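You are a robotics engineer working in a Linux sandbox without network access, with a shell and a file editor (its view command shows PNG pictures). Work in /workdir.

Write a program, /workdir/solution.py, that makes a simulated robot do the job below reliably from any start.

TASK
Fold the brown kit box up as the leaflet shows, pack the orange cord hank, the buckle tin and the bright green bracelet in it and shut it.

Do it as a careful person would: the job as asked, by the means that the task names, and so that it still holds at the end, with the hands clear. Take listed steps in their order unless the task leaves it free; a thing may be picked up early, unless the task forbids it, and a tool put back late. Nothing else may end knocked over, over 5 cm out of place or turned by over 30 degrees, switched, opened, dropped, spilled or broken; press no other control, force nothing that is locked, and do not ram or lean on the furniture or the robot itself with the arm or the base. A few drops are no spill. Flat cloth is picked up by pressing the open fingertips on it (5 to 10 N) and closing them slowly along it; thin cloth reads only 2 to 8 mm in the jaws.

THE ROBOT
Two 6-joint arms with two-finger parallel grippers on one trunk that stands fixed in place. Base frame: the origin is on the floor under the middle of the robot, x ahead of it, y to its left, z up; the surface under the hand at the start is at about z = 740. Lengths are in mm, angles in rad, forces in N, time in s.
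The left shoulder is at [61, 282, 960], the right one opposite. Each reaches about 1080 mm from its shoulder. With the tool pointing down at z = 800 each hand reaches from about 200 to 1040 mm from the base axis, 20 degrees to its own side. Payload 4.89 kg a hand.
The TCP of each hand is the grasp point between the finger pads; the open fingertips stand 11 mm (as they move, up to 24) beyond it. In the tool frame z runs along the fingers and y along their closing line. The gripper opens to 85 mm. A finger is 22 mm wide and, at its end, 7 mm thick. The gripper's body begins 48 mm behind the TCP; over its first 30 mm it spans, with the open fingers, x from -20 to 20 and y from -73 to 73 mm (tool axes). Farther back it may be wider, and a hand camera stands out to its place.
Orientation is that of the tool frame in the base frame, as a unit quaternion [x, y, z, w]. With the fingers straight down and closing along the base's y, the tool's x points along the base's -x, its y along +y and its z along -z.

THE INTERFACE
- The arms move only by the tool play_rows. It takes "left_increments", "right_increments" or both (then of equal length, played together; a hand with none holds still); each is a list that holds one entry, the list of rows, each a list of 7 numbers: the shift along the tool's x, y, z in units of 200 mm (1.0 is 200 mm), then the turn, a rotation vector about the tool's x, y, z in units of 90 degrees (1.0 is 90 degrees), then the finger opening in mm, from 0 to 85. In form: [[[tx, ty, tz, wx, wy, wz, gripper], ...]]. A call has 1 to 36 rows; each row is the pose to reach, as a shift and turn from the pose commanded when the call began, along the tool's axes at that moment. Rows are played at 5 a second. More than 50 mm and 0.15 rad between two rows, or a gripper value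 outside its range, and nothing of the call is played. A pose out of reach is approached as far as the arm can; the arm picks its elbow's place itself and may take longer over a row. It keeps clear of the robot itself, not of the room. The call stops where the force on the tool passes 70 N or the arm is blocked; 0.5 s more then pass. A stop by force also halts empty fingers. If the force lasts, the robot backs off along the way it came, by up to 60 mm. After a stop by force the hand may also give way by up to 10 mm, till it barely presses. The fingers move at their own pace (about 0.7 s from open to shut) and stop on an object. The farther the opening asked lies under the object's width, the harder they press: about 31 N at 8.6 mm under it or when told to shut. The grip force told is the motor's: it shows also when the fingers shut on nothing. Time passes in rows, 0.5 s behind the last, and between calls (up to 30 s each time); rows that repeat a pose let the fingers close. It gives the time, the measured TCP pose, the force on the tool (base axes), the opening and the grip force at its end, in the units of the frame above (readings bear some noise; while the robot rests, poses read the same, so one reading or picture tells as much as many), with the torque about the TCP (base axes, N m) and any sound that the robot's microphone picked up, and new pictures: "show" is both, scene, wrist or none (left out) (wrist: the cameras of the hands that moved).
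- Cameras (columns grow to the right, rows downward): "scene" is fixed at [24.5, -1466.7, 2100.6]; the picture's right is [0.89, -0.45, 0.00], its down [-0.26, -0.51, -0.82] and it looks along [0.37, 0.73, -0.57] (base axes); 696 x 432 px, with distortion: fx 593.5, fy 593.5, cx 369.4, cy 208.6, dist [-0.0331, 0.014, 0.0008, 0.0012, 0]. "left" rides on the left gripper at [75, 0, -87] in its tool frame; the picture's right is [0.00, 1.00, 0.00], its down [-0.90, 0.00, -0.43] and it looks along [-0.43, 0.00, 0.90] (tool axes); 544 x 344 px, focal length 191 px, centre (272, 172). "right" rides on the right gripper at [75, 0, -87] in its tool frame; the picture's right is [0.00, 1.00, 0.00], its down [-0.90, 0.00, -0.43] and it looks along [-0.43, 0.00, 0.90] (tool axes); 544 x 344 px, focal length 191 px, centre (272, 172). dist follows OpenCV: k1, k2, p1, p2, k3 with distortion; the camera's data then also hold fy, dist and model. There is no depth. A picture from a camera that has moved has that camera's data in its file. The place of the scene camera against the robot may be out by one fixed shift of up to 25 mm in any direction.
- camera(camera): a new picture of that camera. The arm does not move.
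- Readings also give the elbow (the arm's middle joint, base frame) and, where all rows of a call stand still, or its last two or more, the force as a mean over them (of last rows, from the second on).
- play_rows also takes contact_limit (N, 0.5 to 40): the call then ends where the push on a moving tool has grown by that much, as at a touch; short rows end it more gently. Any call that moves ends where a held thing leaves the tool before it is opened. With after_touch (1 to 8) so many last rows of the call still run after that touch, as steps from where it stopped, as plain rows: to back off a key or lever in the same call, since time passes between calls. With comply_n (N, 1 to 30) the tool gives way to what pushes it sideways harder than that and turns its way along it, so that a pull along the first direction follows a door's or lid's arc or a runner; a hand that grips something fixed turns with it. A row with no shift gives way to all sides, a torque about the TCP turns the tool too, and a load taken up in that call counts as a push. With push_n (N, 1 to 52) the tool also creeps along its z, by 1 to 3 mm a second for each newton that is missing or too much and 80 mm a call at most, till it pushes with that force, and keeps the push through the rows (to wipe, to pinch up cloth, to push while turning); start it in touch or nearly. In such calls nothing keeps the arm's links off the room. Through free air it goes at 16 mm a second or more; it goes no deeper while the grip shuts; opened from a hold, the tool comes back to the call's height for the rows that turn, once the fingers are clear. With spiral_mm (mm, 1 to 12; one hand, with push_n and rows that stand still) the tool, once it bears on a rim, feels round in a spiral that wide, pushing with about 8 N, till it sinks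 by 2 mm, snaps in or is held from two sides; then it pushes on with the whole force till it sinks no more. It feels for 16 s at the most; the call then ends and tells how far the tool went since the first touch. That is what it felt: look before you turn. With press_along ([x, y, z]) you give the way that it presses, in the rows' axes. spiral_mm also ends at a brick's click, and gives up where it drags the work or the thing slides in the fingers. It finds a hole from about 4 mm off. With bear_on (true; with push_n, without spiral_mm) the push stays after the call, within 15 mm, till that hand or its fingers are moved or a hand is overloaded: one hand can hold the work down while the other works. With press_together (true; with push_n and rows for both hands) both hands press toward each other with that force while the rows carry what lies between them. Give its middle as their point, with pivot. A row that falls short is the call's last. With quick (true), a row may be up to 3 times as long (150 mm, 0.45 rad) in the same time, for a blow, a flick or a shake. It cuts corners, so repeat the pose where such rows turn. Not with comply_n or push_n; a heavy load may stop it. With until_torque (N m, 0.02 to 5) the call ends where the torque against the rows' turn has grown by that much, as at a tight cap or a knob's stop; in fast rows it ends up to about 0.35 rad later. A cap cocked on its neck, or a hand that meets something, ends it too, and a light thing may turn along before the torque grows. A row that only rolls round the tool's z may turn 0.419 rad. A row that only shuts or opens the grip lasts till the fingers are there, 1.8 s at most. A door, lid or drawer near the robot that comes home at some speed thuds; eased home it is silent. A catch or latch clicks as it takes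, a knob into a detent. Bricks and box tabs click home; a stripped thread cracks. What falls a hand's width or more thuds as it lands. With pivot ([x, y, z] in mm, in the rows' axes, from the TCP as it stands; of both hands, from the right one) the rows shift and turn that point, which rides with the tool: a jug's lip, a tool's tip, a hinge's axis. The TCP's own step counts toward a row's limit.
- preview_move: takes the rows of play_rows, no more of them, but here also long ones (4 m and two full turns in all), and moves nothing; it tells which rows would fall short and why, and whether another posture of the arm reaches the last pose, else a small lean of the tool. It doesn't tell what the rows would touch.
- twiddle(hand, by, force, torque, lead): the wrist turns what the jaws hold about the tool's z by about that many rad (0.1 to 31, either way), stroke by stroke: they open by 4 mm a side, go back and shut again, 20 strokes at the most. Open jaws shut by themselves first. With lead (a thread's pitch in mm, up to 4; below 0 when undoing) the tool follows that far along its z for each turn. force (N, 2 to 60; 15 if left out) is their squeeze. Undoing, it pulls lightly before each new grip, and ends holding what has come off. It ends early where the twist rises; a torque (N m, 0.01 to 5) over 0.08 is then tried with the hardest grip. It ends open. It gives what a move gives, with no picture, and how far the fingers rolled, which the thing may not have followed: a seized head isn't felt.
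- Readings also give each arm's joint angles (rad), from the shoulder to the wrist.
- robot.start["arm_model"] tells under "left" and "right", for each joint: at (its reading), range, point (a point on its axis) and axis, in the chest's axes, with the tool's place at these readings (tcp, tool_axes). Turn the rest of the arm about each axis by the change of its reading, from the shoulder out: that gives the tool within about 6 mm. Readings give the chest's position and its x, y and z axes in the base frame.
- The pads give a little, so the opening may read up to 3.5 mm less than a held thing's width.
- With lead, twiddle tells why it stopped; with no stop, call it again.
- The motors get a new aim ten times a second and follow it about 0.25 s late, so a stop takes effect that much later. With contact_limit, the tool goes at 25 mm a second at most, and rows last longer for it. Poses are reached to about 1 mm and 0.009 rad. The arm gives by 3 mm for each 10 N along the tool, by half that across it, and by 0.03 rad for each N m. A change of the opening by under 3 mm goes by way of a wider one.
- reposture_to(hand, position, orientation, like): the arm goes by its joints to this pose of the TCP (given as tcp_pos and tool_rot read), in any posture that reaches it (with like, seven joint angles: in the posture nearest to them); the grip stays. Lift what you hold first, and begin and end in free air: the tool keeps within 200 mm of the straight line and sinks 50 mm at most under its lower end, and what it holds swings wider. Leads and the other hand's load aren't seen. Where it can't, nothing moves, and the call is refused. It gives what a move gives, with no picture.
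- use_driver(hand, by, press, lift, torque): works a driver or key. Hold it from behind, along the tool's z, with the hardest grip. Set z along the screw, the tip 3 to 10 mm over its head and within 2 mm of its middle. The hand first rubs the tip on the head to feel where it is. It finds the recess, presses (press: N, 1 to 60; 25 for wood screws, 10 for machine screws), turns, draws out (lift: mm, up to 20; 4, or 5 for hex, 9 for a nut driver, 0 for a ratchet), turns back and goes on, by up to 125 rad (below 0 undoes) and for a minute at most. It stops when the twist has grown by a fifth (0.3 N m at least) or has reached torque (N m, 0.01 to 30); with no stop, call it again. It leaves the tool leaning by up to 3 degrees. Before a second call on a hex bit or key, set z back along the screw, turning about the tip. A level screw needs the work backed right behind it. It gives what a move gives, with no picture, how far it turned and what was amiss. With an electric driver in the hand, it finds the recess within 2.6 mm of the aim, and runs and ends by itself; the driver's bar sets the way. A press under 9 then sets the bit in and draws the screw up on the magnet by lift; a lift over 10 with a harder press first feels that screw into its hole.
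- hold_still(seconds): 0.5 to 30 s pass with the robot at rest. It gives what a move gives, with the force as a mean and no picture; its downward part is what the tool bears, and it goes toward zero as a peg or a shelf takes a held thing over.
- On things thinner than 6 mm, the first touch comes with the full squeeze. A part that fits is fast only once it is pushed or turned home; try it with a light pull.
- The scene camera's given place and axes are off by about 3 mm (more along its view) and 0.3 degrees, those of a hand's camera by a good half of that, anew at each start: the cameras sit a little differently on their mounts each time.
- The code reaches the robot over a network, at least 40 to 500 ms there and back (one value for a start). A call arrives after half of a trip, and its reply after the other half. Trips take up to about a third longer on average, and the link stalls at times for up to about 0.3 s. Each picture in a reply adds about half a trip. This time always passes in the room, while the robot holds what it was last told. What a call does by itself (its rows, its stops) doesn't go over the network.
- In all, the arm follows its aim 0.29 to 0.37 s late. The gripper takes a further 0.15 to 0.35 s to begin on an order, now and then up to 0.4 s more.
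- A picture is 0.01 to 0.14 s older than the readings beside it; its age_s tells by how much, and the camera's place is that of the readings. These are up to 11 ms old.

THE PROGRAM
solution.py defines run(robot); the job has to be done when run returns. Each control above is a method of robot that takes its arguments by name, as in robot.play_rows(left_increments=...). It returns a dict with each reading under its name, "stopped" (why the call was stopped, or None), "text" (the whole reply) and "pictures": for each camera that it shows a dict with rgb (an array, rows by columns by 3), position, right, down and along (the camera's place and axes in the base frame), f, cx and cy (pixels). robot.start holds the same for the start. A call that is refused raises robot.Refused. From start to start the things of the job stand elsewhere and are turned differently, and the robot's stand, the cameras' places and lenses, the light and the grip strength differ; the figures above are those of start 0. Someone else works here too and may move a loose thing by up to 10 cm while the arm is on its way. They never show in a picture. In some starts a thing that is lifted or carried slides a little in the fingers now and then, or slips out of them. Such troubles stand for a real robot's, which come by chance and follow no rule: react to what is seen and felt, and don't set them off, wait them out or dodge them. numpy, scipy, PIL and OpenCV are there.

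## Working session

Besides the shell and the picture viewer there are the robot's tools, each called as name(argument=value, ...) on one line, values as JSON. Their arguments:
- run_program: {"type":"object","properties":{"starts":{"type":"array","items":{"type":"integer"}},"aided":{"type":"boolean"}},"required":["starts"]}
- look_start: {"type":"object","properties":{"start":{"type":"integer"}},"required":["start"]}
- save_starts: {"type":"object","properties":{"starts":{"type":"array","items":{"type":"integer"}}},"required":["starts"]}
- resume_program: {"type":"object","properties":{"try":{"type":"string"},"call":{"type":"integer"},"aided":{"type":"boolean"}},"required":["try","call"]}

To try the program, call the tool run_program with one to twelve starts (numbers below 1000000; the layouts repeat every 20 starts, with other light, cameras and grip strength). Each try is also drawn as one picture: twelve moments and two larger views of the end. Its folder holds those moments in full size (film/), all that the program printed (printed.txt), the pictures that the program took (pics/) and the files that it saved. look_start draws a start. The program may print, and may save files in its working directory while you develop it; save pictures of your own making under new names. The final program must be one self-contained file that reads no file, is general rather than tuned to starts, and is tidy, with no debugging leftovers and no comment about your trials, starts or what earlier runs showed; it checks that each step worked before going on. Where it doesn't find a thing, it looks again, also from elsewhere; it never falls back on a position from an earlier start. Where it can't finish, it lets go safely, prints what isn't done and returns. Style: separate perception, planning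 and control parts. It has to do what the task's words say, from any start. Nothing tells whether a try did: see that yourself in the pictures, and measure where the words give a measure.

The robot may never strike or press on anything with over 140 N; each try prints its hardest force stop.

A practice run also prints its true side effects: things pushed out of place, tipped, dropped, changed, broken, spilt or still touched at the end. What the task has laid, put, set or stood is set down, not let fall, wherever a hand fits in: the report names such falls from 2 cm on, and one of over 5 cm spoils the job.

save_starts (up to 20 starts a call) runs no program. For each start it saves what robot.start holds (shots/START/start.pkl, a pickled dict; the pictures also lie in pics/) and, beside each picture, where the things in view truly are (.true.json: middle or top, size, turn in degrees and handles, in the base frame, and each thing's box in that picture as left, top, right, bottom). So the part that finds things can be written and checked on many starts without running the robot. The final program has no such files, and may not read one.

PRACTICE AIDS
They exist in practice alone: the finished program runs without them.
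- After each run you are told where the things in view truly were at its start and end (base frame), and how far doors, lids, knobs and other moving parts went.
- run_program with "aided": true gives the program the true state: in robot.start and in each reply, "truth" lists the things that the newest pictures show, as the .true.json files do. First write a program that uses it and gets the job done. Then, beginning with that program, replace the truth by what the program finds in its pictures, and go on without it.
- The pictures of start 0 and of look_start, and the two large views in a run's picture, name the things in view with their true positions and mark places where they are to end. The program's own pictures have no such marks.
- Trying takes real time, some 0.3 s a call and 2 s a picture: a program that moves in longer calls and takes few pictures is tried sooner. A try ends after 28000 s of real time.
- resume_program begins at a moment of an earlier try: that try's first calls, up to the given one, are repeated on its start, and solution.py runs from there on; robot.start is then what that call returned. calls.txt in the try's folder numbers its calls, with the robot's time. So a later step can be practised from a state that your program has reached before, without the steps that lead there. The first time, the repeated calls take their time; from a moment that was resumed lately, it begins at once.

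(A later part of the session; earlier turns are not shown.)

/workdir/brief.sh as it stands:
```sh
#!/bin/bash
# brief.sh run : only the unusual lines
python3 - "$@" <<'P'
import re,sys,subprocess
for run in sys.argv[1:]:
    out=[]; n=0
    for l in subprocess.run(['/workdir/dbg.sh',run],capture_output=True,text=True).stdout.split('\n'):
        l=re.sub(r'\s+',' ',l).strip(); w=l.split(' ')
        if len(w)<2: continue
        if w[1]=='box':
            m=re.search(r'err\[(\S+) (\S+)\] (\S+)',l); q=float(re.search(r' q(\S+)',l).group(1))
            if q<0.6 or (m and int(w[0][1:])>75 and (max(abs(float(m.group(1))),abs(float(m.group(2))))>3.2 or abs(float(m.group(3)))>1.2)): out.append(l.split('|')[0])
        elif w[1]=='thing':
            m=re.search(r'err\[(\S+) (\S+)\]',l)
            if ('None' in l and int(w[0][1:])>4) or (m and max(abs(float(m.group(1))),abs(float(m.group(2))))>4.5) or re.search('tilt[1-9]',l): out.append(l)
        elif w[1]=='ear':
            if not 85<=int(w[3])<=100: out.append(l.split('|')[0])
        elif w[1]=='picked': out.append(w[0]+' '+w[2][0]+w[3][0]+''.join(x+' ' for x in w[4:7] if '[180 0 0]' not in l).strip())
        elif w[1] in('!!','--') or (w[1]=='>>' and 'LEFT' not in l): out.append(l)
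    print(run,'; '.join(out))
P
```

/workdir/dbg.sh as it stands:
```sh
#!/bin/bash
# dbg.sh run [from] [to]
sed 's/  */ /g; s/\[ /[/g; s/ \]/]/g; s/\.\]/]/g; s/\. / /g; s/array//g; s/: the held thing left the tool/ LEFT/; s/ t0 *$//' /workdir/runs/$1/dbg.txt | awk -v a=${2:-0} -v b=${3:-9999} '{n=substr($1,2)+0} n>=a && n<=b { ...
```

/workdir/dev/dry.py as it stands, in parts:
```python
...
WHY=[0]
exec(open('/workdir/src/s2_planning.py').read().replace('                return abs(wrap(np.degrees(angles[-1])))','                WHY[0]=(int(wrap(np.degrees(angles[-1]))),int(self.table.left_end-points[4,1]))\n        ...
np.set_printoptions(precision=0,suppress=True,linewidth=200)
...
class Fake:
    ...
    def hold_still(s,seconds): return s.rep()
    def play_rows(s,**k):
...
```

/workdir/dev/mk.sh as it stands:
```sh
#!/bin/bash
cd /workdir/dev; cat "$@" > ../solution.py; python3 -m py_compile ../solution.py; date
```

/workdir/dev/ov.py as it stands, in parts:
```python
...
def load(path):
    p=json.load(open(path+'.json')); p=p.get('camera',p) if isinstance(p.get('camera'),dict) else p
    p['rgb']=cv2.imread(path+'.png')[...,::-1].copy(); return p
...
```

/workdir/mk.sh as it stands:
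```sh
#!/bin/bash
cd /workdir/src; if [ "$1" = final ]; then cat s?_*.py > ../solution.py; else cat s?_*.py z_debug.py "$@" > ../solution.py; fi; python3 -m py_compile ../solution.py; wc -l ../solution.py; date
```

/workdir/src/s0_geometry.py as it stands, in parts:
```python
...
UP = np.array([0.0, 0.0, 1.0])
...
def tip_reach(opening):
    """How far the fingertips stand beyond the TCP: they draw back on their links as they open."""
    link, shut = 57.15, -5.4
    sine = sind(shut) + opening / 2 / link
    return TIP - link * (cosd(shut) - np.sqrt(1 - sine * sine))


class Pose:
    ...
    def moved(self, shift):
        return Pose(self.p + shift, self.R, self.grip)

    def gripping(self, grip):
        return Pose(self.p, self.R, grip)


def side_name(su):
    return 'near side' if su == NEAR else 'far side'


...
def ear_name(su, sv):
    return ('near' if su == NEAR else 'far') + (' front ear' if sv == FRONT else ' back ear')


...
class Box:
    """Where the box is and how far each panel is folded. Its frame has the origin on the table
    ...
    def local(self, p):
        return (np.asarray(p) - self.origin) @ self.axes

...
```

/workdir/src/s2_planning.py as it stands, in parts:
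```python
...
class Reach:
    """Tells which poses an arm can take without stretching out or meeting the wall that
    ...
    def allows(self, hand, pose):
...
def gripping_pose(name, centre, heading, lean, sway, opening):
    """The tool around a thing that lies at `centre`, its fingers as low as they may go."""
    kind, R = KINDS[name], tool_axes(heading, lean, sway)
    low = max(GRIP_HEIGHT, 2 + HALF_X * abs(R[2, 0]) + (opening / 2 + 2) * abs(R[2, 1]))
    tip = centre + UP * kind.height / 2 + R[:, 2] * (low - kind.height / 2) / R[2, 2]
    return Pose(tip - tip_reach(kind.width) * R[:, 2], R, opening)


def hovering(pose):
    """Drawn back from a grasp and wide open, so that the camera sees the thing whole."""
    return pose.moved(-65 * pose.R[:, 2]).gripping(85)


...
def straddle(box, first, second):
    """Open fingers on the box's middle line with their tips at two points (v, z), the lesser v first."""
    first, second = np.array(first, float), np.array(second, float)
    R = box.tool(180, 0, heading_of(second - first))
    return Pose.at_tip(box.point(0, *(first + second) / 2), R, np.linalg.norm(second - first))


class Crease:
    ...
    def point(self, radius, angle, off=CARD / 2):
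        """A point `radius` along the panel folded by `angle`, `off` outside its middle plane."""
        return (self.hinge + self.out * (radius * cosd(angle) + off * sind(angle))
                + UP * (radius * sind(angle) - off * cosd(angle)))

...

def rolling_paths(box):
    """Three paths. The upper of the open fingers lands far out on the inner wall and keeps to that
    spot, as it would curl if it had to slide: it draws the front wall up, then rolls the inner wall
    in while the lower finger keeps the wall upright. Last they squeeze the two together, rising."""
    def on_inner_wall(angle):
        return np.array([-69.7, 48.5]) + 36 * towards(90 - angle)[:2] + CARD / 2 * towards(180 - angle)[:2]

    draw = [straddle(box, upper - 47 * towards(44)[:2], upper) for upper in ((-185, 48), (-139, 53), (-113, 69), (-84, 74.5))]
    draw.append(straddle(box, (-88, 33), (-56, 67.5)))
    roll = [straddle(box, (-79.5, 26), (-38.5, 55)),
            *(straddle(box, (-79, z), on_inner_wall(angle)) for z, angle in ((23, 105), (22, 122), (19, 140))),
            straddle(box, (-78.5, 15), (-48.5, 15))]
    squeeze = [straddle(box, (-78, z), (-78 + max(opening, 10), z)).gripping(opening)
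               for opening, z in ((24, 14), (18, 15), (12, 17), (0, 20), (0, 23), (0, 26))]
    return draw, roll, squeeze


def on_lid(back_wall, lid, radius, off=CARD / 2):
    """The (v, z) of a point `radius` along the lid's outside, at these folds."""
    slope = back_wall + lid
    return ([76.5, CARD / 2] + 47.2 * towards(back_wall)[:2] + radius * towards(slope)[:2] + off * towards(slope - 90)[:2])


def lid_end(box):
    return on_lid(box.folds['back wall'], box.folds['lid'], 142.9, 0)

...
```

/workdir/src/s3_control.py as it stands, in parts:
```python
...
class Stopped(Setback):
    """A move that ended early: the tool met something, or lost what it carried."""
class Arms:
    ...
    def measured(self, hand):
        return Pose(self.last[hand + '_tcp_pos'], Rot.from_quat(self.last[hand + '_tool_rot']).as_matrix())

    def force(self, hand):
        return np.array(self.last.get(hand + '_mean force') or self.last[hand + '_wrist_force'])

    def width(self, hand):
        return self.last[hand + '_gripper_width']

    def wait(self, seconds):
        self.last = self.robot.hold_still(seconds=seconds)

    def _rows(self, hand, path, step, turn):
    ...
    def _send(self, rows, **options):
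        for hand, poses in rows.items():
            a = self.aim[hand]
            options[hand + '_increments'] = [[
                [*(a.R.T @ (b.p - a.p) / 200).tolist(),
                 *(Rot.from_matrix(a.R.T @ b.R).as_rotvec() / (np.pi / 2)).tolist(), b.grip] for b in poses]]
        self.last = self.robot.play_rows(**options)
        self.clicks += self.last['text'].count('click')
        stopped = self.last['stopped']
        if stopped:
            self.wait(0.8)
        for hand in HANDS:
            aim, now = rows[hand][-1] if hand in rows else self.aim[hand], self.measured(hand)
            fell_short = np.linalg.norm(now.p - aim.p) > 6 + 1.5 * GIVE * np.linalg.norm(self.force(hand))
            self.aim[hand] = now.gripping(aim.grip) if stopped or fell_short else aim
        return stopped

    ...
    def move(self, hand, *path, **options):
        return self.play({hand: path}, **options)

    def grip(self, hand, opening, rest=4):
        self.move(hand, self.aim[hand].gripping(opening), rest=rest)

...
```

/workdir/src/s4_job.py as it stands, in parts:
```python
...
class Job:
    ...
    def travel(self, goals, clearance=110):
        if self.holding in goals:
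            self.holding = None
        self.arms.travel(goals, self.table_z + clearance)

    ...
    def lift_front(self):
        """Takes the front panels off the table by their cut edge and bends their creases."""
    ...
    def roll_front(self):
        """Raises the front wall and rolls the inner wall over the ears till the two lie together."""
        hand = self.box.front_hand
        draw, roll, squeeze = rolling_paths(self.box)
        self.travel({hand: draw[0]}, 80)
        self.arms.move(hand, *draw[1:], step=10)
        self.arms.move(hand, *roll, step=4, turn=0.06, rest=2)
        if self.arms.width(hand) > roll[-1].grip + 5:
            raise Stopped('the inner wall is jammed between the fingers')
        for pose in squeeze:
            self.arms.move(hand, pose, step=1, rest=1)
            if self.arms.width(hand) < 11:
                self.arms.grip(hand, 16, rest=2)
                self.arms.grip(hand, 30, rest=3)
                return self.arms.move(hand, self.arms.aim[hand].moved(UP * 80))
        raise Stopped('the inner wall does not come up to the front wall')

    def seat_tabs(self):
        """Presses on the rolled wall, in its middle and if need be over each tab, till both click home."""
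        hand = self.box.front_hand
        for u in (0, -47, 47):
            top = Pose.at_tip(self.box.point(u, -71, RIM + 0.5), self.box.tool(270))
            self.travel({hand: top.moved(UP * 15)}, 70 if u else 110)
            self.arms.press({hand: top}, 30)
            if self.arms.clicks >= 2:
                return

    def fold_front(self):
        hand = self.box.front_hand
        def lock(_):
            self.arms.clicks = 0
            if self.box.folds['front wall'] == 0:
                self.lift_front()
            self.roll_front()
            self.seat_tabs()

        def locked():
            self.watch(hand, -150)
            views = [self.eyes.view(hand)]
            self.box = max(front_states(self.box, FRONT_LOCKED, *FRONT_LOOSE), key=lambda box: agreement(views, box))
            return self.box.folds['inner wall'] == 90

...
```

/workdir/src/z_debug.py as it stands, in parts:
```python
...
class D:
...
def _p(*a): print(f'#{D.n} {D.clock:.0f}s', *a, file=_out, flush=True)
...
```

resume_program(try="048_start22", call=162, aided=true)

```text
start 22: the program ran to its end; ended at 391 s after 21 calls; force stops 2, the hardest at 85 N; side effects: kit box is still touched; picture: runs/049_start22/film.png
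truly, at the start (base frame, mm): brown kit box middle [811.0, -11.0, 741.0], turned 20.0 degrees; orange cord hank middle [910.0, 491.0, 750.0], turned -25.0 degrees; brown kit box inside top [810.0, -9.0, 743.0], turned 20.0 degrees; buckle tin middle [721.0, -263.0, 749.0], turned 91.0 degrees; bright green bracelet middle [912.0, -328.0, 749.0], turned 156.0 degrees; brown kit box left lid wing middle [648.0, 140.0, 741.0], turned to 0.0 degrees (shut 90.0, open 0.0); brown kit box lid flap middle [711.0, 257.0, 741.0], turned to 0.0 degrees (shut 90.0, open 0.0); brown kit box left back ear middle [673.0, 44.0, 741.0], turned to 0.0 degrees (shut 90.0, open 0.0); brown kit box left front ear middle [744.0, -145.0, 741.0], turned to -0.0 degrees (shut 90.0, open 0.0); brown kit box lid middle [743.0, 172.0, 741.0], turned to 0.0 degrees (shut 90.0, open 0.0); brown kit box left side middle [708.0, -49.0, 741.0], turned to 0.0 degrees (shut 90.0, open 0.0); brown kit box back wall middle [776.0, 83.0, 741.0], turned to -0.0 degrees (shut 90.0, open 0.0); brown kit box inner wall middle [865.0, -155.0, 741.0], turned to 0.0 degrees (shut 90.0, open 0.0); brown kit box wall top middle [856.0, -130.0, 741.0], turned to -0.0 degrees (shut 90.0, open 0.0); brown kit box front wall middle [846.0, -105.0, 741.0], turned to -0.0 degrees (shut 90.0, open 0.0); brown kit box right lid wing middle [835.0, 210.0, 741.0], turned to 0.0 degrees (shut 90.0, open 0.0)
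truly, at the end (base frame, mm): brown kit box middle [681.0, -2.0, 741.0], turned 0.0 degrees; orange cord hank middle [910.0, 491.0, 750.0], turned -25.0 degrees; brown kit box inside top [681.0, 0.0, 743.0], turned 0.0 degrees; buckle tin middle [758.0, -280.0, 749.0], turned 91.0 degrees; bright green bracelet middle [912.0, -328.0, 749.0], turned 156.0 degrees; brown kit box back wall middle [681.0, 99.0, 742.0], turned to 0.1 degrees (shut 90.0, open 0.0); brown kit box left back ear middle [620.0, 70.0, 765.0], turned to 93.4 degrees (shut 90.0, open 0.0); brown kit box right back ear middle [740.0, 69.0, 764.0], turned to 97.7 degrees (shut 90.0, open 0.0); brown kit box left side middle [595.0, -2.0, 765.0], turned to 89.1 degrees (shut 90.0, open 0.0); brown kit box right side middle [767.0, -1.0, 765.0], turned to 92.1 degrees (shut 90.0, open 0.0); brown kit box left front ear middle [614.0, -98.0, 765.0], turned to 39.4 degrees (shut 90.0, open 0.0); brown kit box right front ear middle [748.0, -96.0, 764.0], turned to 41.9 degrees (shut 90.0, open 0.0); brown kit box front wall middle [682.0, -102.0, 742.0], turned to 0.0 degrees (shut 90.0, open 0.0); brown kit box wall top middle [682.0, -129.0, 742.0], turned to 0.5 degrees (shut 90.0, open 0.0); brown kit box inner wall middle [683.0, -155.0, 742.0], turned to -0.0 degrees (shut 90.0, open 0.0); brown kit box lid middle [680.0, 194.0, 742.0], turned to -0.1 degrees (shut 90.0, open 0.0)
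truly, parts that move: brown kit box left lid wing turns from 90 (shut) to 0 (open) degrees: 0 at the start, 0 to 0.4 on the way, 0.3 at the end; brown kit box lid flap turns from 90 (shut) to 0 (open) degrees: 0 at the start, 0 to 0.4 on the way, 0.4 at the end; brown kit box left back ear turns from 90 (shut) to 0 (open) degrees: 0 at the start, -56.4 to 163.3 on the way, 93.4 at the end; brown kit box left front ear turns from 90 (shut) to 0 (open) degrees: -0 at the start, -56.4 to 80.2 on the way, 39.4 at the end; brown kit box lid turns from 90 (shut) to 0 (open) degrees: 0 at the start, -0.2 to 0.2 on the way, -0.1 at the end; brown kit box left side turns from 90 (shut) to 0 (open) degrees: 0 at the start, -1 to 154.5 on the way, 89.1 at the end; brown kit box back wall turns from 90 (shut) to 0 (open) degrees: -0 at the start, -0.3 to 0.3 on the way, 0.1 at the end; brown kit box inner wall turns from 90 (shut) to 0 (open) degrees: 0 at the start, 0 to 0 on the way, -0 at the end
```

```bash
cd /workdir && ls runs | tail -42 | tr '\n' ' '; head -3 runs/046_*/calls.txt runs/045_*/calls.txt runs/043_*/calls.txt; ./dbg.sh 048_start20 90 118; ./dbg.sh 048_start23 90 130
```

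```text
036_start1 036_start4 037_start1 037_start4 038_start17 038_start18 038_start3 038_start7 039_start18 040_start18 041_start18 042_start18 043_start18 044_start0 044_start10 044_start2 044_start5 044_start6 044_start8 044_start9 045_start5 046_start5 047_start11 047_start12 047_start13 047_start14 047_start15 047_start16 047_start18 047_start19 047_start5 048_start20 048_start21 048_start22 048_start23 048_start24 048_start25 048_start27 048_start35 048_start37 048_start39 049_start22 ==> runs/046_start5/calls.txt <==
1 1.1 s hold_still
2 3.7 s play_rows
3 4.8 s play_rows

==> runs/045_start5/calls.txt <==
1 1.1 s hold_still
2 3.7 s play_rows
3 4.8 s play_rows

==> runs/043_start18/calls.txt <==
1 1.5 s hold_still
2 4.2 s play_rows
3 5.4 s play_rows
#91  box lr [677.8 1.2] 89.1 q0.74 err[0.8 0.2] 0.1
#96  box r [678.1 1.2] 89.1 q0.88 err[1.1 0.2] 0.1
#101  >> row 3 (right hand) LEFT
#104  ear ffe 95 | lbe=95 lfe=-33 ls=90 rbe=93 rfe=96 rs=91
#110  ear nfe 90 | lbe=95 lfe=93 ls=89 rbe=93 rfe=96 rs=91
#112  box r [679 1.1] 89.1 q0.96 err[1 0.1] 0.1
#117  -- roll_front
#118  B[30.6 8.7] f[3.1 45.6] w0.0 F*[-200.5 30.9] f[-0 -0.2] w47.0
#90  ear fbe 90 | lbe=94 lfe=-22 ls=88 rbe=-30 rfe=-30 rs=91
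#94  >> row 10 (right hand) LEFT
#98  ear nbe 95 | lbe=94 lfe=-22 ls=88 rbe=96 rfe=-30 rs=91
#102  box lr [692.4 -0.9] -89.8 q0.74 err[2.4 -2.1] 0.2
#107  box l [692.3 -1.4] -89.9 q0.84 err[1.3 -1.6] 0.1
#113  ear ffe 90 | lbe=94 lfe=93 ls=87 rbe=95 rfe=-30 rs=91
#118  >> row 3 (left hand) LEFT
#121  ear nfe 95 | lbe=94 lfe=93 ls=87 rbe=95 rfe=96 rs=90
#123  box l [693.2 -2.3] -90.3 q0.98 err[1.2 -0.7] -0.3
#129  -- roll_front
#130  F*[-202.5 33.2] f[0.1 -1] w47.2 B[31 8.8] f[3.6 46] w0.0
```

```bash
cd /workdir && head -3 runs/043_start18/dbg.txt | cut -c1-150; ./dbg.sh 038_start18 110 130 | cut -c1-120;  sed -n '118,128p' runs/038_start18/calls.txt; grep -c . runs/043_start18/calls.txt; tail -1 runs/043_start18/dbg.txt
```

```text
#9 369s -- roll_front
#9 369s state 26 fw=43 lbe=45 lfe=93 ls=90 rbe=98 rfe=95 rs=91 wt=9
#10 372s  B[27.7  8.8] f[ 4.5 48.1] w0.0 F*[-199.9   32.3] f[-0.4  0.2] w47.2
#111  ear nbe 95 | lbe=97 lfe=-32 ls=89 rbe=96 rfe=-32 rs=92
#115  box lr [677.7 -2.2] 90.5 q0.81 err[-0.4 -2.2] 0.5
#120  box r [678.7 -2.3] 90.4 q0.95 err[-0.3 -2.3] 0.4
#125  >> row 3 (right hand) LEFT
#128  ear ffe 100 | lbe=97 lfe=-32 ls=89 rbe=96 rfe=96 rs=92
118 294.8 s play_rows
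119 296.4 s play_rows
120 296.9 s camera
121 302.1 s play_rows
122 307.5 s play_rows
123 311.4 s play_rows
124 316.9 s play_rows
125 318.4 s play_rows
126 320.2 s hold_still
127 322.9 s play_rows
128 323.4 s camera
169
#33 435s end fw=89 iw=88 lbe=45 lfe=90 ls=91 rbe=97 rfe=90 rs=91 wt=91 cpu 1
```

```bash
cd /workdir && sed -n '132,142p' runs/038_start18/calls.txt; sed -n '130,142p' runs/043_start18/calls.txt; diff <(cut -d' ' -f1,2 runs/038_start18/calls.txt) <(cut -d' ' -f1,2 runs/043_start18/calls.txt) | head -4
```

```text
132 341.3 s play_rows
133 344.1 s play_rows
134 344.5 s camera
135 348.6 s play_rows
136 349.1 s camera
137 353.6 s play_rows
138 357.3 s play_rows
139 360.1 s play_rows
140 366.2 s play_rows
141 368.2 s play_rows
142 372.5 s play_rows
130 332.0 s play_rows
131 335.8 s play_rows
132 341.3 s play_rows
133 344.1 s play_rows
134 344.5 s camera
135 348.6 s play_rows
136 343.6 s camera
137 345.3 s hold_still
138 345.8 s camera
139 346.4 s camera
140 350.9 s play_rows
141 354.6 s play_rows
142 357.4 s play_rows
136,194c136,169
< 136 349.1
< 137 353.6
< 138 357.3
```

```bash
cd /workdir && cat > src/x_seat.py <<'P'

OFF = 0.0
def _run(robot):
    j = Job(robot); robot.camera(camera='left'); robot.camera(camera='right'); t = D.T['box']; j.table_z = 739.7
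    f = {side_name(s): 90 for s in (-1, 1)} | {ear_name(s, e): 92 for s in (-1, 1) for e in (-1, 1)}
    b = Box([*t['centre'][:2], 739.7], t['yaw'] + 90, f); j.box = b; j.holding = b.back_hand
    j.arms.aim[b.back_hand] = j.arms.aim[b.back_hand].moved(-UP * 20)
    j.lift_front(); j.box = b = Box(b.point(0, OFF), b.heading, f | {'front wall': 26})
    A = j.arms; h = b.front_hand
    def tell(s):
        robot.camera(camera=b.back_hand); m = A.measured(h)
        _p(s, b.local(m.p + tip_reach(A.width(h)) * m.R[:, 2])[1:], (b.axes.T @ A.force(h))[1:], A.width(h), A.last[h + '_finger_force'], [D.now[k]['now'] for k in ('front wall', 'wall top', 'inner wall') if k in D.now])
    draw, roll, squeeze = rolling_paths(b)
    j.travel({h: draw[0]}, 80)
    A.move(h, *draw[1:], step=10)
    A.move(h, *roll, step=4, turn=0.06, rest=2); tell('rolled')
    for pose in squeeze:
        A.move(h, pose, step=1, rest=1); tell('squeeze')
        if A.width(h) < 11: break
    A.grip(h, 7); tell('light')
    for i in range(5):
        A.move(h, A.aim[h].moved(-UP * 2), step=1, rest=1); tell('down')
    A.grip(h, 16, rest=2); tell('open')
    A.grip(h, 30, rest=3); A.move(h, A.aim[h].moved(UP * 80)); tell('up')
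P
./mk.sh x_seat.py
```

```text
1710 ../solution.py
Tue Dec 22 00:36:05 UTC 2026
```

resume_program(try="038_start18", call=136, aided=true)

```text
start 18: the program ran to its end; ended at 414 s after 37 calls; force stops 0; side effects: kit box is still touched; picture: runs/050_start18/film.png
truly, at the start (base frame, mm): brown kit box middle [819.0, 33.0, 741.0], turned 9.0 degrees; orange cord hank middle [995.0, 408.0, 750.0], turned 167.0 degrees; brown kit box inside top [819.0, 35.0, 743.0], turned 9.0 degrees; buckle tin middle [715.0, -321.0, 749.0], turned 101.0 degrees; bright green bracelet middle [1020.0, -161.0, 749.0], turned 126.0 degrees; brown kit box left front ear middle [726.0, -84.0, 741.0], turned to -0.0 degrees (shut 90.0, open 0.0); brown kit box left lid wing middle [691.0, 215.0, 741.0], turned to 0.0 degrees (shut 90.0, open 0.0); brown kit box inner wall middle [842.0, -119.0, 741.0], turned to 0.0 degrees (shut 90.0, open 0.0); brown kit box wall top middle [838.0, -92.0, 741.0], turned to -0.0 degrees (shut 90.0, open 0.0); brown kit box left back ear middle [696.0, 116.0, 741.0], turned to 0.0 degrees (shut 90.0, open 0.0); brown kit box left side middle [710.0, 17.0, 741.0], turned to 0.0 degrees (shut 90.0, open 0.0); brown kit box front wall middle [834.0, -66.0, 741.0], turned to -0.0 degrees (shut 90.0, open 0.0); brown kit box lid flap middle [777.0, 316.0, 741.0], turned to 0.0 degrees (shut 90.0, open 0.0); brown kit box lid middle [790.0, 226.0, 741.0], turned to 0.0 degrees (shut 90.0, open 0.0); brown kit box back wall middle [804.0, 132.0, 741.0], turned to -0.0 degrees (shut 90.0, open 0.0); brown kit box right front ear middle [943.0, -52.0, 741.0], turned to -0.0 degrees (shut 90.0, open 0.0)
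truly, at the end (base frame, mm): brown kit box middle [680.0, -2.0, 741.0], turned 0.0 degrees; orange cord hank middle [995.0, 408.0, 750.0], turned 167.0 degrees; brown kit box inside top [680.0, -1.0, 743.0], turned 0.0 degrees; buckle tin middle [758.0, -319.0, 749.0], turned 100.0 degrees; bright green bracelet middle [1020.0, -161.0, 749.0], turned 126.0 degrees; brown kit box back wall middle [681.0, 98.0, 741.0], turned to 0.3 degrees (shut 90.0, open 0.0); brown kit box wall top middle [680.0, -76.0, 789.0], turned to 76.9 degrees (shut 90.0, open 0.0); brown kit box right back ear middle [741.0, 67.0, 764.0], turned to 97.4 degrees (shut 90.0, open 0.0); brown kit box left back ear middle [614.0, 90.0, 764.0], turned to 45.3 degrees (shut 90.0, open 0.0); brown kit box inner wall middle [680.0, -72.0, 767.0], turned to 102.0 degrees (shut 90.0, open 0.0); brown kit box front wall middle [680.0, -79.0, 765.0], turned to 89.6 degrees (shut 90.0, open 0.0); brown kit box left side middle [594.0, -2.0, 765.0], turned to 91.2 degrees (shut 90.0, open 0.0); brown kit box right side middle [766.0, -3.0, 765.0], turned to 91.5 degrees (shut 90.0, open 0.0); brown kit box lid middle [682.0, 193.0, 742.0], turned to -0.3 degrees (shut 90.0, open 0.0); brown kit box left lid wing middle [582.0, 197.0, 742.0], turned to 0.2 degrees (shut 90.0, open 0.0); brown kit box right lid wing middle [782.0, 195.0, 742.0], turned to 0.2 degrees (shut 90.0, open 0.0)
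truly, parts that move: brown kit box left front ear turns from 90 (shut) to 0 (open) degrees: -0 at the start, -0 to 97.7 on the way, 89.6 at the end; brown kit box left lid wing turns from 90 (shut) to 0 (open) degrees: 0 at the start, 0 to 0.2 on the way, 0.2 at the end; brown kit box inner wall turns from 90 (shut) to 0 (open) degrees: 0 at the start, 0 to 109 on the way, 102 at the end; brown kit box wall top turns from 90 (shut) to 0 (open) degrees: -0 at the start, -0 to 98.5 on the way, 76.9 at the end; brown kit box left back ear turns from 90 (shut) to 0 (open) degrees: 0 at the start, 0 to 45.4 on the way, 45.3 at the end; brown kit box left side turns from 90 (shut) to 0 (open) degrees: 0 at the start, 0 to 91.6 on the way, 91.2 at the end; brown kit box front wall turns from 90 (shut) to 0 (open) degrees: -0 at the start, -0 to 90.9 on the way, 89.6 at the end; brown kit box lid flap turns from 90 (shut) to 0 (open) degrees: 0 at the start, 0 to 0 on the way, 0 at the end
```

```bash
cd /workdir && ./dbg.sh 050_start18
```

```text
#12  rolled [-62.7 17.8] [-3.4 7] 30.5 3.0 [90.6, 98.1, 46.4]
#14  squeeze [-64.8 16.6] [-1.2 5.6] 25.9 3.3 [90.6, 98.5, 53.7]
#16  squeeze [-67.8 16.5] [-0.7 4.5] 21.6 16.3 [88.7, 97.0, 61.6]
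#18  squeeze [-68.9 17.1] [5.5 1.8] 19.8 25.2 [88.6, 88.6, 73.8]
#20  squeeze [-73.3 18.7] [-2.2 -1.4] 9.2 28.8 [90.0, 71.2, 109.0]
#22  light [-73.3 18.6] [-2.4 -0.8] 9.5 30.0 [90.0, 71.5, 108.6]
#24  down [-73.2 18.7] [-5.2 3.6] 9.5 29.1 [90.2, 71.6, 108.6]
#26  down [-73.1 18.6] [-6.1 8.9] 9.5 29.7 [90.4, 71.7, 108.5]
#28  down [-73.2 18.6] [-7.9 14.3] 9.5 29.5 [90.4, 72.0, 108.2]
#30  down [-73.1 18.6] [-4.9 16.7] 9.5 29.4 [90.3, 72.3, 108.0]
#32  down [-73.2 18.6] [-5.2 17.3] 9.5 29.6 [90.3, 72.6, 107.6]
#34  open [-73.7 18.3] [-0.4 0.4] 16.3 0.1 [89.6, 76.1, 102.8]
#37  up [-72 89.3] [0 -0.3] 30.5 0.1 [89.6, 76.9, 102.0]
#37  end fw=90 iw=102 lbe=45 lfe=90 ls=91 rbe=97 rfe=90 rs=92 wt=77 cpu 1
```

```bash
cd /workdir && python3 - <<'P'
p='src/x_seat.py'; s=open(p).read()
s=s[:s.index("    A.grip(h, 7)")]+'''    A.move(h, A.aim[h].moved(UP * 6), step=1, rest=1); tell('pulled')
    A.grip(h, 16, rest=2); tell('open')
    A.move(h, A.aim[h].moved(UP * 4), step=2, rest=1); tell('up')
    A.grip(h, 8, rest=2); tell('light')
    for i in range(5):
        A.move(h, A.aim[h].moved(-UP * 2), step=1, rest=1); tell('down')
    A.grip(h, 16, rest=2); tell('open')
    A.grip(h, 30, rest=3); A.move(h, A.aim[h].moved(UP * 80)); tell('up')
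    j.seat_tabs(); tell('seated')
'''
open(p,'w').write(s)
P
./mk.sh x_seat.py
```

```text
1714 ../solution.py
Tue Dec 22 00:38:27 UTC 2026
```

resume_program(try="038_start18", call=136, aided=true)

```text
start 18: the program ran to its end; ended at 434 s after 48 calls; force stops 0; side effects: kit box is still touched; kit box roll is still touched; picture: runs/051_start18/film.png
truly, at the start (base frame, mm): brown kit box middle [819.0, 33.0, 741.0], turned 9.0 degrees; orange cord hank middle [995.0, 408.0, 750.0], turned 167.0 degrees; brown kit box inside top [819.0, 35.0, 743.0], turned 9.0 degrees; buckle tin middle [715.0, -321.0, 749.0], turned 101.0 degrees; bright green bracelet middle [1020.0, -161.0, 749.0], turned 126.0 degrees; brown kit box left front ear middle [726.0, -84.0, 741.0], turned to -0.0 degrees (shut 90.0, open 0.0); brown kit box left lid wing middle [691.0, 215.0, 741.0], turned to 0.0 degrees (shut 90.0, open 0.0); brown kit box inner wall middle [842.0, -119.0, 741.0], turned to 0.0 degrees (shut 90.0, open 0.0); brown kit box wall top middle [838.0, -92.0, 741.0], turned to -0.0 degrees (shut 90.0, open 0.0); brown kit box left back ear middle [696.0, 116.0, 741.0], turned to 0.0 degrees (shut 90.0, open 0.0); brown kit box left side middle [710.0, 17.0, 741.0], turned to 0.0 degrees (shut 90.0, open 0.0); brown kit box front wall middle [834.0, -66.0, 741.0], turned to -0.0 degrees (shut 90.0, open 0.0); brown kit box lid flap middle [777.0, 316.0, 741.0], turned to 0.0 degrees (shut 90.0, open 0.0); brown kit box lid middle [790.0, 226.0, 741.0], turned to 0.0 degrees (shut 90.0, open 0.0); brown kit box back wall middle [804.0, 132.0, 741.0], turned to -0.0 degrees (shut 90.0, open 0.0); brown kit box right front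 ear middle [943.0, -52.0, 741.0], turned to -0.0 degrees (shut 90.0, open 0.0)
truly, at the end (base frame, mm): brown kit box middle [682.0, -3.0, 741.0], turned -1.0 degrees; brown kit box inside top [682.0, -1.0, 743.0], turned -1.0 degrees; buckle tin middle [758.0, -319.0, 749.0], turned 100.0 degrees; bright green bracelet middle [1020.0, -161.0, 749.0], turned 126.0 degrees; brown kit box wall top middle [681.0, -75.0, 788.0], turned to 89.7 degrees (shut 90.0, open 0.0); brown kit box inner wall middle [681.0, -72.0, 765.0], turned to 89.4 degrees (shut 90.0, open 0.0); brown kit box front wall middle [681.0, -79.0, 765.0], turned to 90.3 degrees (shut 90.0, open 0.0); brown kit box back wall middle [683.0, 98.0, 742.0], turned to 0.7 degrees (shut 90.0, open 0.0); brown kit box right back ear middle [743.0, 67.0, 764.0], turned to 97.4 degrees (shut 90.0, open 0.0); brown kit box left back ear middle [616.0, 90.0, 765.0], turned to 45.3 degrees (shut 90.0, open 0.0); brown kit box left side middle [596.0, -2.0, 765.0], turned to 90.2 degrees (shut 90.0, open 0.0); brown kit box right side middle [768.0, -4.0, 765.0], turned to 91.3 degrees (shut 90.0, open 0.0); brown kit box lid middle [685.0, 193.0, 743.0], turned to -0.2 degrees (shut 90.0, open 0.0); brown kit box left lid wing middle [585.0, 197.0, 743.0], turned to 0.2 degrees (shut 90.0, open 0.0); brown kit box right lid wing middle [784.0, 195.0, 743.0], turned to 0.2 degrees (shut 90.0, open 0.0); brown kit box lid flap middle [686.0, 283.0, 743.0], turned to 0.2 degrees (shut 90.0, open 0.0)
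truly, parts that move: brown kit box left front ear turns from 90 (shut) to 0 (open) degrees: -0 at the start, -0 to 93.1 on the way, 90 at the end; brown kit box left lid wing turns from 90 (shut) to 0 (open) degrees: 0 at the start, 0 to 0.2 on the way, 0.2 at the end; brown kit box inner wall turns from 90 (shut) to 0 (open) degrees: 0 at the start, 0 to 109.7 on the way, 89.4 at the end; brown kit box wall top turns from 90 (shut) to 0 (open) degrees: -0 at the start, -0 to 98.3 on the way, 89.7 at the end; brown kit box left back ear turns from 90 (shut) to 0 (open) degrees: 0 at the start, 0 to 45.4 on the way, 45.3 at the end; brown kit box left side turns from 90 (shut) to 0 (open) degrees: 0 at the start, 0 to 90.3 on the way, 90.2 at the end; brown kit box front wall turns from 90 (shut) to 0 (open) degrees: -0 at the start, -0 to 90.5 on the way, 90.3 at the end; brown kit box lid flap turns from 90 (shut) to 0 (open) degrees: 0 at the start, 0 to 0.2 on the way, 0.2 at the end
```

```bash
cd /workdir && ./dbg.sh 051_start18
```

```text
#11  >> row 17 (right hand) LEFT
#14  rolled [-62.2 19.3] [-0 3.5] 31.4 2.1 [90.5, 98.3, 43.4]
#16  squeeze [-65.7 18.3] [-3.2 7.5] 24.7 5.1 [90.5, 98.1, 53.6]
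#18  squeeze [-67.6 17.7] [0.4 4.7] 21.6 15.2 [89.2, 96.9, 61.1]
#20  squeeze [-69.2 17.9] [3.9 1.2] 19.3 23.4 [88.6, 88.1, 74.5]
#22  squeeze [-73.4 19.9] [-2.9 2.6] 9.1 33.9 [90.4, 70.4, 109.7]
#24  pulled [-73.4 21.1] [-0.7 -11.9] 9.1 34.2 [90.0, 70.4, 109.7]
#26  open [-73.5 19.5] [0.2 0.2] 15.9 0.0 [89.6, 76.5, 102.4]
#28  up [-71.9 30.9] [-0.7 0.2] 15.9 0.0 [89.6, 77.0, 101.9]
#30  light [-73.4 30.4] [-2 0.1] 9.9 4.9 [90.2, 77.9, 101.4]
#32  down [-73.1 30.4] [-4.7 3] 9.9 5.0 [90.5, 78.0, 101.0]
#33  >> heard: click, click
#34  down [-73.2 29.5] [-2 5.6] 9.9 5.4 [90.5, 79.5, 99.9]
#36  down [-73.4 26.8] [-2.4 5.3] 9.3 4.9 [90.5, 80.4, 99.9]
#38  down [-73.6 26.5] [-3.2 8.3] 9.3 24.7 [90.4, 80.6, 99.9]
#40  down [-73.5 26.5] [-4.2 13.9] 9.3 24.0 [90.5, 80.6, 99.9]
#42  open [-73.2 26.3] [-0.3 0] 15.3 0.0 [89.5, 80.6, 98.4]
#45  up [-72.1 101.4] [0.3 0] 30.3 0.1 [89.5, 80.6, 98.4]
#48  seated [-70.6 49.7] [0.7 26.4] 0.0 33.0 [90.3, 89.7, 89.4]
#48  end fw=90 iw=89 lbe=45 lfe=90 ls=90 rbe=97 rfe=90 rs=91 wt=90 cpu 1
```

```bash
cd /workdir && python3 - <<'P'
p='src/s2_planning.py'; s=open(p).read()
old=s[s.index("def rolling_paths(box):"):s.index("def on_lid(")]
new=old.replace('''    return draw, roll, squeeze
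''','''    return draw, roll, squeeze


def tab_settling(box):
    """Two paths: the fingers close lightly on the rolled wall; then they rub down it, so that its
    tabs find their slots."""
    def astride(z, opening):
        return straddle(box, (-78, z), (-68, z)).gripping(opening)

    return [astride(28, 16), astride(28, 7.5)], [astride(19, 7.5)]
''')
s=s.replace(old,new); open(p,'w').write(s)
p='src/s4_job.py'; s=open(p).read()
old=s[s.index("            if self.arms.width(hand) < 11:\n"):s.index("    def seat_tabs(self):")]
new='''            if self.arms.width(hand) < 11:
                return self.arms.grip(hand, 16, rest=2)
        raise Stopped('the inner wall does not come up to the front wall')

'''
s=s.replace(old,new)
old=s[s.index("    def seat_tabs(self):"):s.index("        for u in (0, -47, 47):")]
new='''    def seat_tabs(self):
        """Works the tabs into their slots, then presses on the rolled wall, in its middle and if
        need be over each tab, till both have clicked home."""
        hand = self.box.front_hand
        close, rub = tab_settling(self.box)
        self.arms.move(hand, *close, step=4, rest=3)
        self.arms.move(hand, *rub, step=1, rest=2)
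        self.arms.grip(hand, 16, rest=2)
        self.arms.grip(hand, 30, rest=3)
        self.arms.move(hand, self.arms.aim[hand].moved(UP * 80))
'''
s=s.replace(old,new)
s=s.replace('''            self.arms.clicks = 0
            if self.box.folds['front wall'] == 0:''','''            if self.box.folds['inner wall'] < 90:
                self.arms.clicks = 0
            if self.box.folds['front wall'] == 0:''')
s=s.replace("return self.box.folds['inner wall'] == 90","return self.box.folds['inner wall'] == 90 and self.arms.clicks >= 2")
open(p,'w').write(s)
p='src/s3_control.py'; s=open(p).read()
s=s.replace('''    def wait(self, seconds):
        self.last = self.robot.hold_still(seconds=seconds)
''','''    def _read(self, reply):
        self.last = reply
        self.clicks += reply['text'].count('click')

    def wait(self, seconds):
        self._read(self.robot.hold_still(seconds=seconds))
''').replace('''        self.last = self.robot.play_rows(**options)
        self.clicks += self.last['text'].count('click')
''','''        self._read(self.robot.play_rows(**options))
''')
open(p,'w').write(s)
P
cat dev/dry.py; ./dbg.sh 048_start37 195; ./brief.sh 048_start37
```

```text
import json,pickle,time,sys,glob,traceback,inspect,collections
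exec(''.join(open(f).read() for f in sorted(glob.glob('/workdir/src/s?_*.py'))))
WHY=[0]
exec(open('/workdir/src/s2_planning.py').read().replace('                return abs(wrap(np.degrees(angles[-1])))','                WHY[0]=(int(wrap(np.degrees(angles[-1]))),int(self.table.left_end-points[4,1]))\n                return abs(wrap(np.degrees(angles[-1])))').replace('        worst = np.inf','        worst = np.inf; WHY[0]=0'))
np.set_printoptions(precision=0,suppress=True,linewidth=200)
NAMES={'hank':'orange cord hank','tin':'buckle tin','bracelet':'bright green bracelet'}
class Fake:
    class Refused(Exception): pass
    def __init__(s,d): s.start=d; s.p={h:Pose(d[h+'_tcp_pos'],Rot.from_quat(d[h+'_tool_rot']).as_matrix(),85) for h in HANDS}; s.bad=collections.Counter(); s.rows=0; s.ex={}
    def rep(s):
        o={'stopped':None}; fn=[f.function for f in inspect.stack(0)]
        for h,p in s.p.items():
            o[h+'_tcp_pos']=p.p; o[h+'_tool_rot']=Rot.from_matrix(p.R).as_quat(); w=p.grip; F=np.zeros(3)
            if 'catch_edge' in fn: F=15*p.R[:,0]
            if 'bend_back' in fn: w=max(w,3)
            if ('pick' in fn or 'put' in fn) and w==0: w=KINDS[CUR[0]].width
            o[h+'_gripper_width']=w; o[h+'_wrist_force']=F
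        return o
    def hold_still(s,seconds): return s.rep()
    def play_rows(s,**k):
        for h in HANDS:
            if h+'_increments' not in k: continue
            a=prev=s.p[h]; rows=k[h+'_increments'][0]; assert len(rows)<=36
            for i,r in enumerate(rows):
                b=Pose(a.p+a.R@np.array(r[:3])*200,a.R@Rot.from_rotvec(np.array(r[3:6])*np.pi/2).as_matrix(),r[6]); assert 0<=r[6]<=85,r
                assert np.linalg.norm(b.p-prev.p)<50 and np.linalg.norm(Rot.from_matrix(b.R.T@prev.R).as_rotvec())<.15
                if JOB.reach and (i%4==0 or i==len(rows)-1) and not JOB.reach.allows(h,b):
                    key=(h[0],'/'.join([f.function for f in inspect.stack(0) if f.function not in('play_rows','_send','play','move','travel','<lambda>','persist','<module>')][:2])); s.bad[key]+=1; s.ex[key]=(*b.tip.astype(int).tolist(),WHY[0])
                prev=b
            s.p[h]=b
        s.rows+=len(rows)+3
        return s.rep()
CUR=['tin']
for st in map(int,sys.argv[1:]):
    d=pickle.load(open(f'shots/{st}/start.pkl','rb')); T={}
    for c in ('scene','left','right'):
        for t in json.load(open(f'shots/{st}/pics/000_{c}.true.json'))['things']: T[t['name']]=t
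    views=[View(d['pictures'][h],h,table_tint(d['pictures'][h]),np.zeros(6)) for h in HANDS]
    TH={n:Thing(n,np.array([*T[k]['centre'][:2],740.]),T[k]['yaw']) for n,k in NAMES.items()}
    B0=Box([*T['brown kit box']['centre'][:2],740],T['brown kit box']['yaw']+90)
    search_box=lambda *a:B0; locate_box=lambda v,b,l=():(b,1); fit_edges=lambda v,b,**k:(b,1); fold_by_outline=lambda *a:93
    find_thing=lambda v,n,z,near=None:TH[n]
    rb=Fake(d); JOB=type('x',(),{'reach':None}); JOB=Job(rb); JOB.eyes.view=lambda h:views[HANDS.index(h)]; log=[]
    def pick(n,f=JOB.pick): CUR[0]=n; g=f(n); log.append(f'{n[0]}{np.round(g[2:])}'); return g
    def put(n,place,route,turn=0.,f=JOB.put): TH[n]=Thing(n,place,TH[n].heading+turn); f(n,place,route,turn); log.append(f'>{place[:2]}')
    JOB.pick=pick; JOB.put=put; t0=time.time()
    try:
        for w,step in JOB.steps(): step()
    except Exception: print(traceback.format_exc()[-160:])
    print(st,JOB.box.origin[:2],JOB.box.flip,'clutter',len(JOB.table.clutter),''.join(log),'%ds'%(rb.rows/5),{k:(n,rb.ex[k]) for k,n in rb.bad.items()},'cpu%d'%(time.time()-t0),flush=True)
#202  box lr [684.1 0.2] 88.6 q0.90 err[1.1 0.3] -0.4 t0 bw:46 lid:21 |bw=46 fw=90 iw=90 lbe=93 lfe=90 ls=90 lid=22 rbe=93 rfe=91 rs=89 wt=90
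#206  thing bracelet r [1121.6 -83.2] err[-0.4 -0.2] z749 tilt0
#206  !! pick the bracelet lies where no hand can take it
#210  end llw=92 lid=22 lf=59 rlw=94 wt=89 cpu 33
048_start37 #117 -- roll_front; #131 >> heard: click, click; #206 !! pick the bracelet lies where no hand can take it
```

View /workdir/runs/048_start37/film.png

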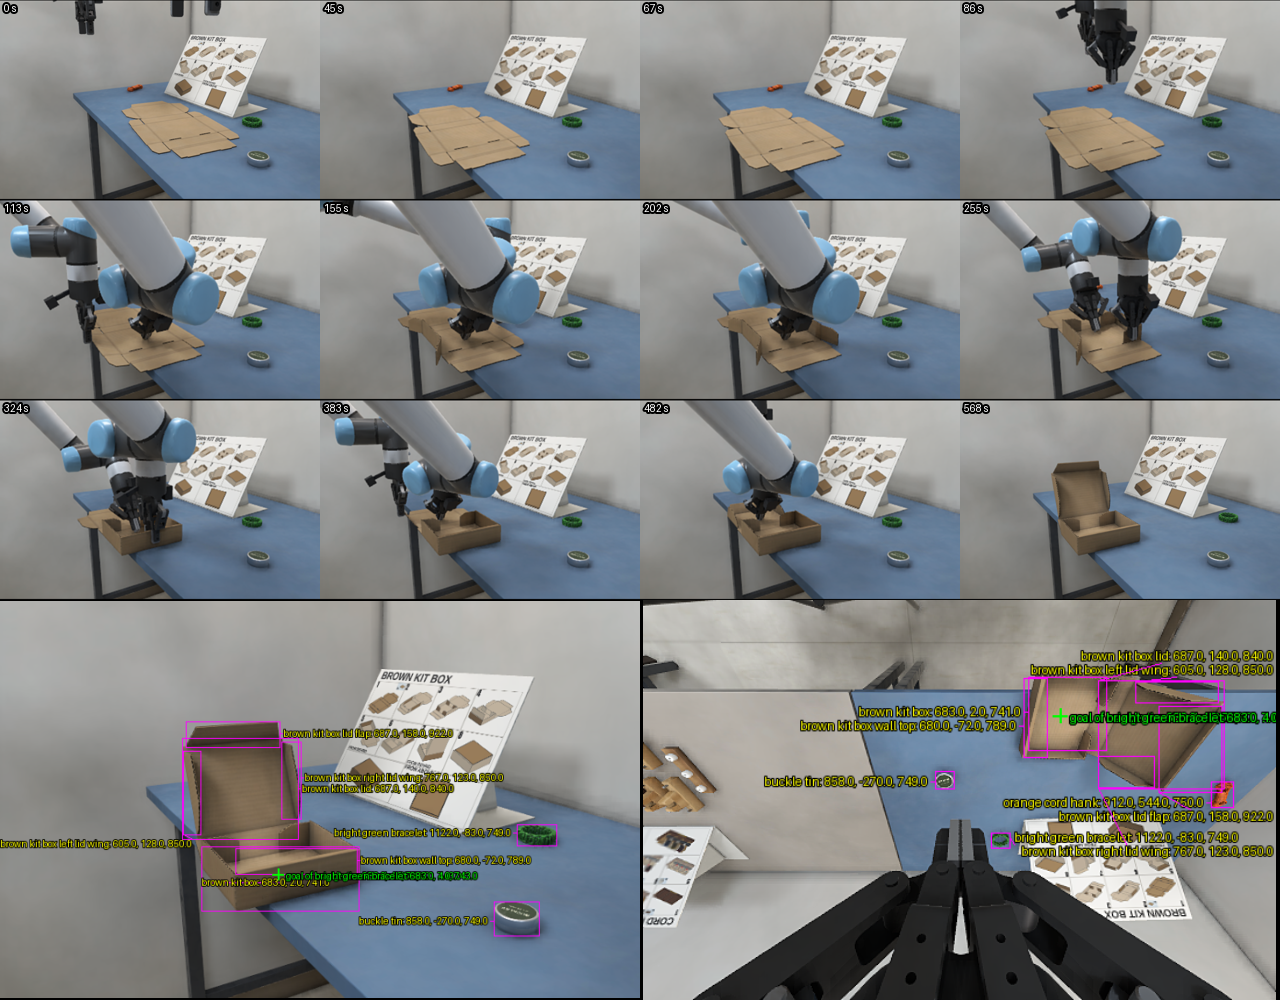

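```bash
cd /workdir && cat > dev/t8.py <<'P'
import pickle,glob,time,json
exec(''.join(open(f).read() for f in sorted(glob.glob('/workdir/src/s[0-2]_*.py'))))
d=pickle.load(open('shots/17/start.pkl','rb'))
class T: left_end=600
R=Reach(d,T)
for x,y in ((1122,-83),(1140,-83),(1150,-20),(1160,-250),(1190,-250)):
    for hand in ('right','left'):
        ok=[]
        for lean in (-60,-50,-40,-30,30,40,50):
            hs=[];hv=[]
            for h in range(0,360,15):
                p=gripping_pose('bracelet',np.array([x,y,740.]),h,lean,0,85)
                if R.allows(hand,p): hs.append(h if R.allows(hand,hovering(p)) else -h)
            if hs: ok.append((lean,hs))
        print(x,y,hand,ok)
print(d['arm_model']['right'])
for st in range(20):
    T2={}
    for c in ('scene','left','right'):
        for t in json.load(open(f'shots/{st}/pics/000_{c}.true.json'))['things']: T2[t['name']]=t
    print(st,[[int(v) for v in T2[k]['centre'][:2]] for k in ('orange cord hank','buckle tin','bright green bracelet')],end='; ')
P
python3 dev/t8.py
```

```text
1122 -83 right []
1122 -83 left []
1140 -83 right []
1140 -83 left []
1150 -20 right []
1150 -20 left []
1160 -250 right []
1160 -250 left []
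1190 -250 right []
1190 -250 left []
{'at': [-0.07365, 0.28588, 0.0, 1.5886, 1.87448, 1.57097, -0.07365], 'range': [[-2.96706, 2.96706], [-1.65806, 1.95477], [0.0, 0.0], [0.03491, 2.86234], [-1.15192, 4.76475], [-2.96706, 2.96706], [-3.05433, 3.05433]], 'point': [[60.0, -420.0, 0.0], [70.2, -282.4, 0.0], [70.2, -282.4, 0.0], [180.0, -421.8, 407.8], [553.1, -449.4, 290.5], [562.4, -322.7, 290.5], [662.2, -330.1, 190.5]], 'axis': [[0.0, 0.0, 1.0], [0.0736, 0.9973, 0.0], [0.0, 0.0, 0.0], [0.0736, 0.9973, 0.0], [-0.0736, -0.9973, 0.0], [-0.9973, 0.0736, 0.0], [0.0, -0.0002, -1.0]], 'slides': [False, False, False, False, False, False, False], 'tcp': [662.2, -330.1, 48.5], 'tool_axes': [[-1.0, 0.0, 0.0], [0.0, 1.0, -0.0002], [0.0, -0.0002, -1.0]]}
0 [[889, 453], [809, -230], [942, -225]]; 1 [[881, 345], [665, -174], [827, -306]]; 2 [[910, 491], [721, -263], [912, -328]]; 3 [[866, 345], [709, -350], [967, -113]]; 4 [[893, 331], [967, -237], [784, -339]]; 5 [[834, 496], [779, -208], [878, -168]]; 6 [[970, 308], [751, -286], [924, -295]]; 7 [[945, 510], [746, -177], [996, -236]]; 8 [[885, 441], [790, -182], [781, -310]]; 9 [[923, 377], [711, -232], [937, -300]]; 10 [[787, 487], [848, -209], [834, -330]]; 11 [[887, 475], [782, -246], [913, -189]]; 12 [[772, 295], [755, -311], [909, -359]]; 13 [[902, 372], [916, -201], [780, -203]]; 14 [[679, 281], [777, -325], [904, -292]]; 15 [[827, 403], [696, -230], [769, -343]]; 16 [[932, 300], [689, -251], [883, -274]]; 17 [[912, 544], [858, -270], [1042, -85]]; 18 [[995, 408], [715, -321], [1020, -161]]; 19 [[799, 419], [847, -226], [955, -138]]; 
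```

```bash
cd /workdir && python3 - <<'P'
import pickle,glob,os,re,numpy as np
N=('orange cord hank','buckle tin','bright green bracelet','box')
for p in sorted(glob.glob('runs/0[34]*_start*/log.pkl')):
    run=p.split('/')[1]
    if run[:3] not in('036','037','038','044','047','048'): continue
    L=pickle.load(open(p,'rb')); txt=open(f'runs/{run}/dbg.txt').read()
    picks=[(int(n),k) for n,k in re.findall(r'#(\d+) \d+s picked (\w+)',txt)]
    last={};out=[]
    for e in L:
        for k,t in (e.get('truth') or {}).items():
            if k in N[:3]:
                c=np.array(t['centre'][:2])
                if k in last and np.linalg.norm(c-last[k][1])>8 and not any(last[k][0]<=n<=e['n'] and w in k for n,w in picks): out.append(f"{k.split()[-1]} #{last[k][0]}-{e['n']} {last[k][1]}+{c-last[k][1]}")
                last[k]=(e['n'],c)
    print(run,out if out else '',end='; ')
P
```

```text
Traceback (most recent call last):
  File "<stdin>", line 6, in <module>
FileNotFoundError: [Errno 2] No such file or directory: 'runs/036_start1/dbg.txt'
```

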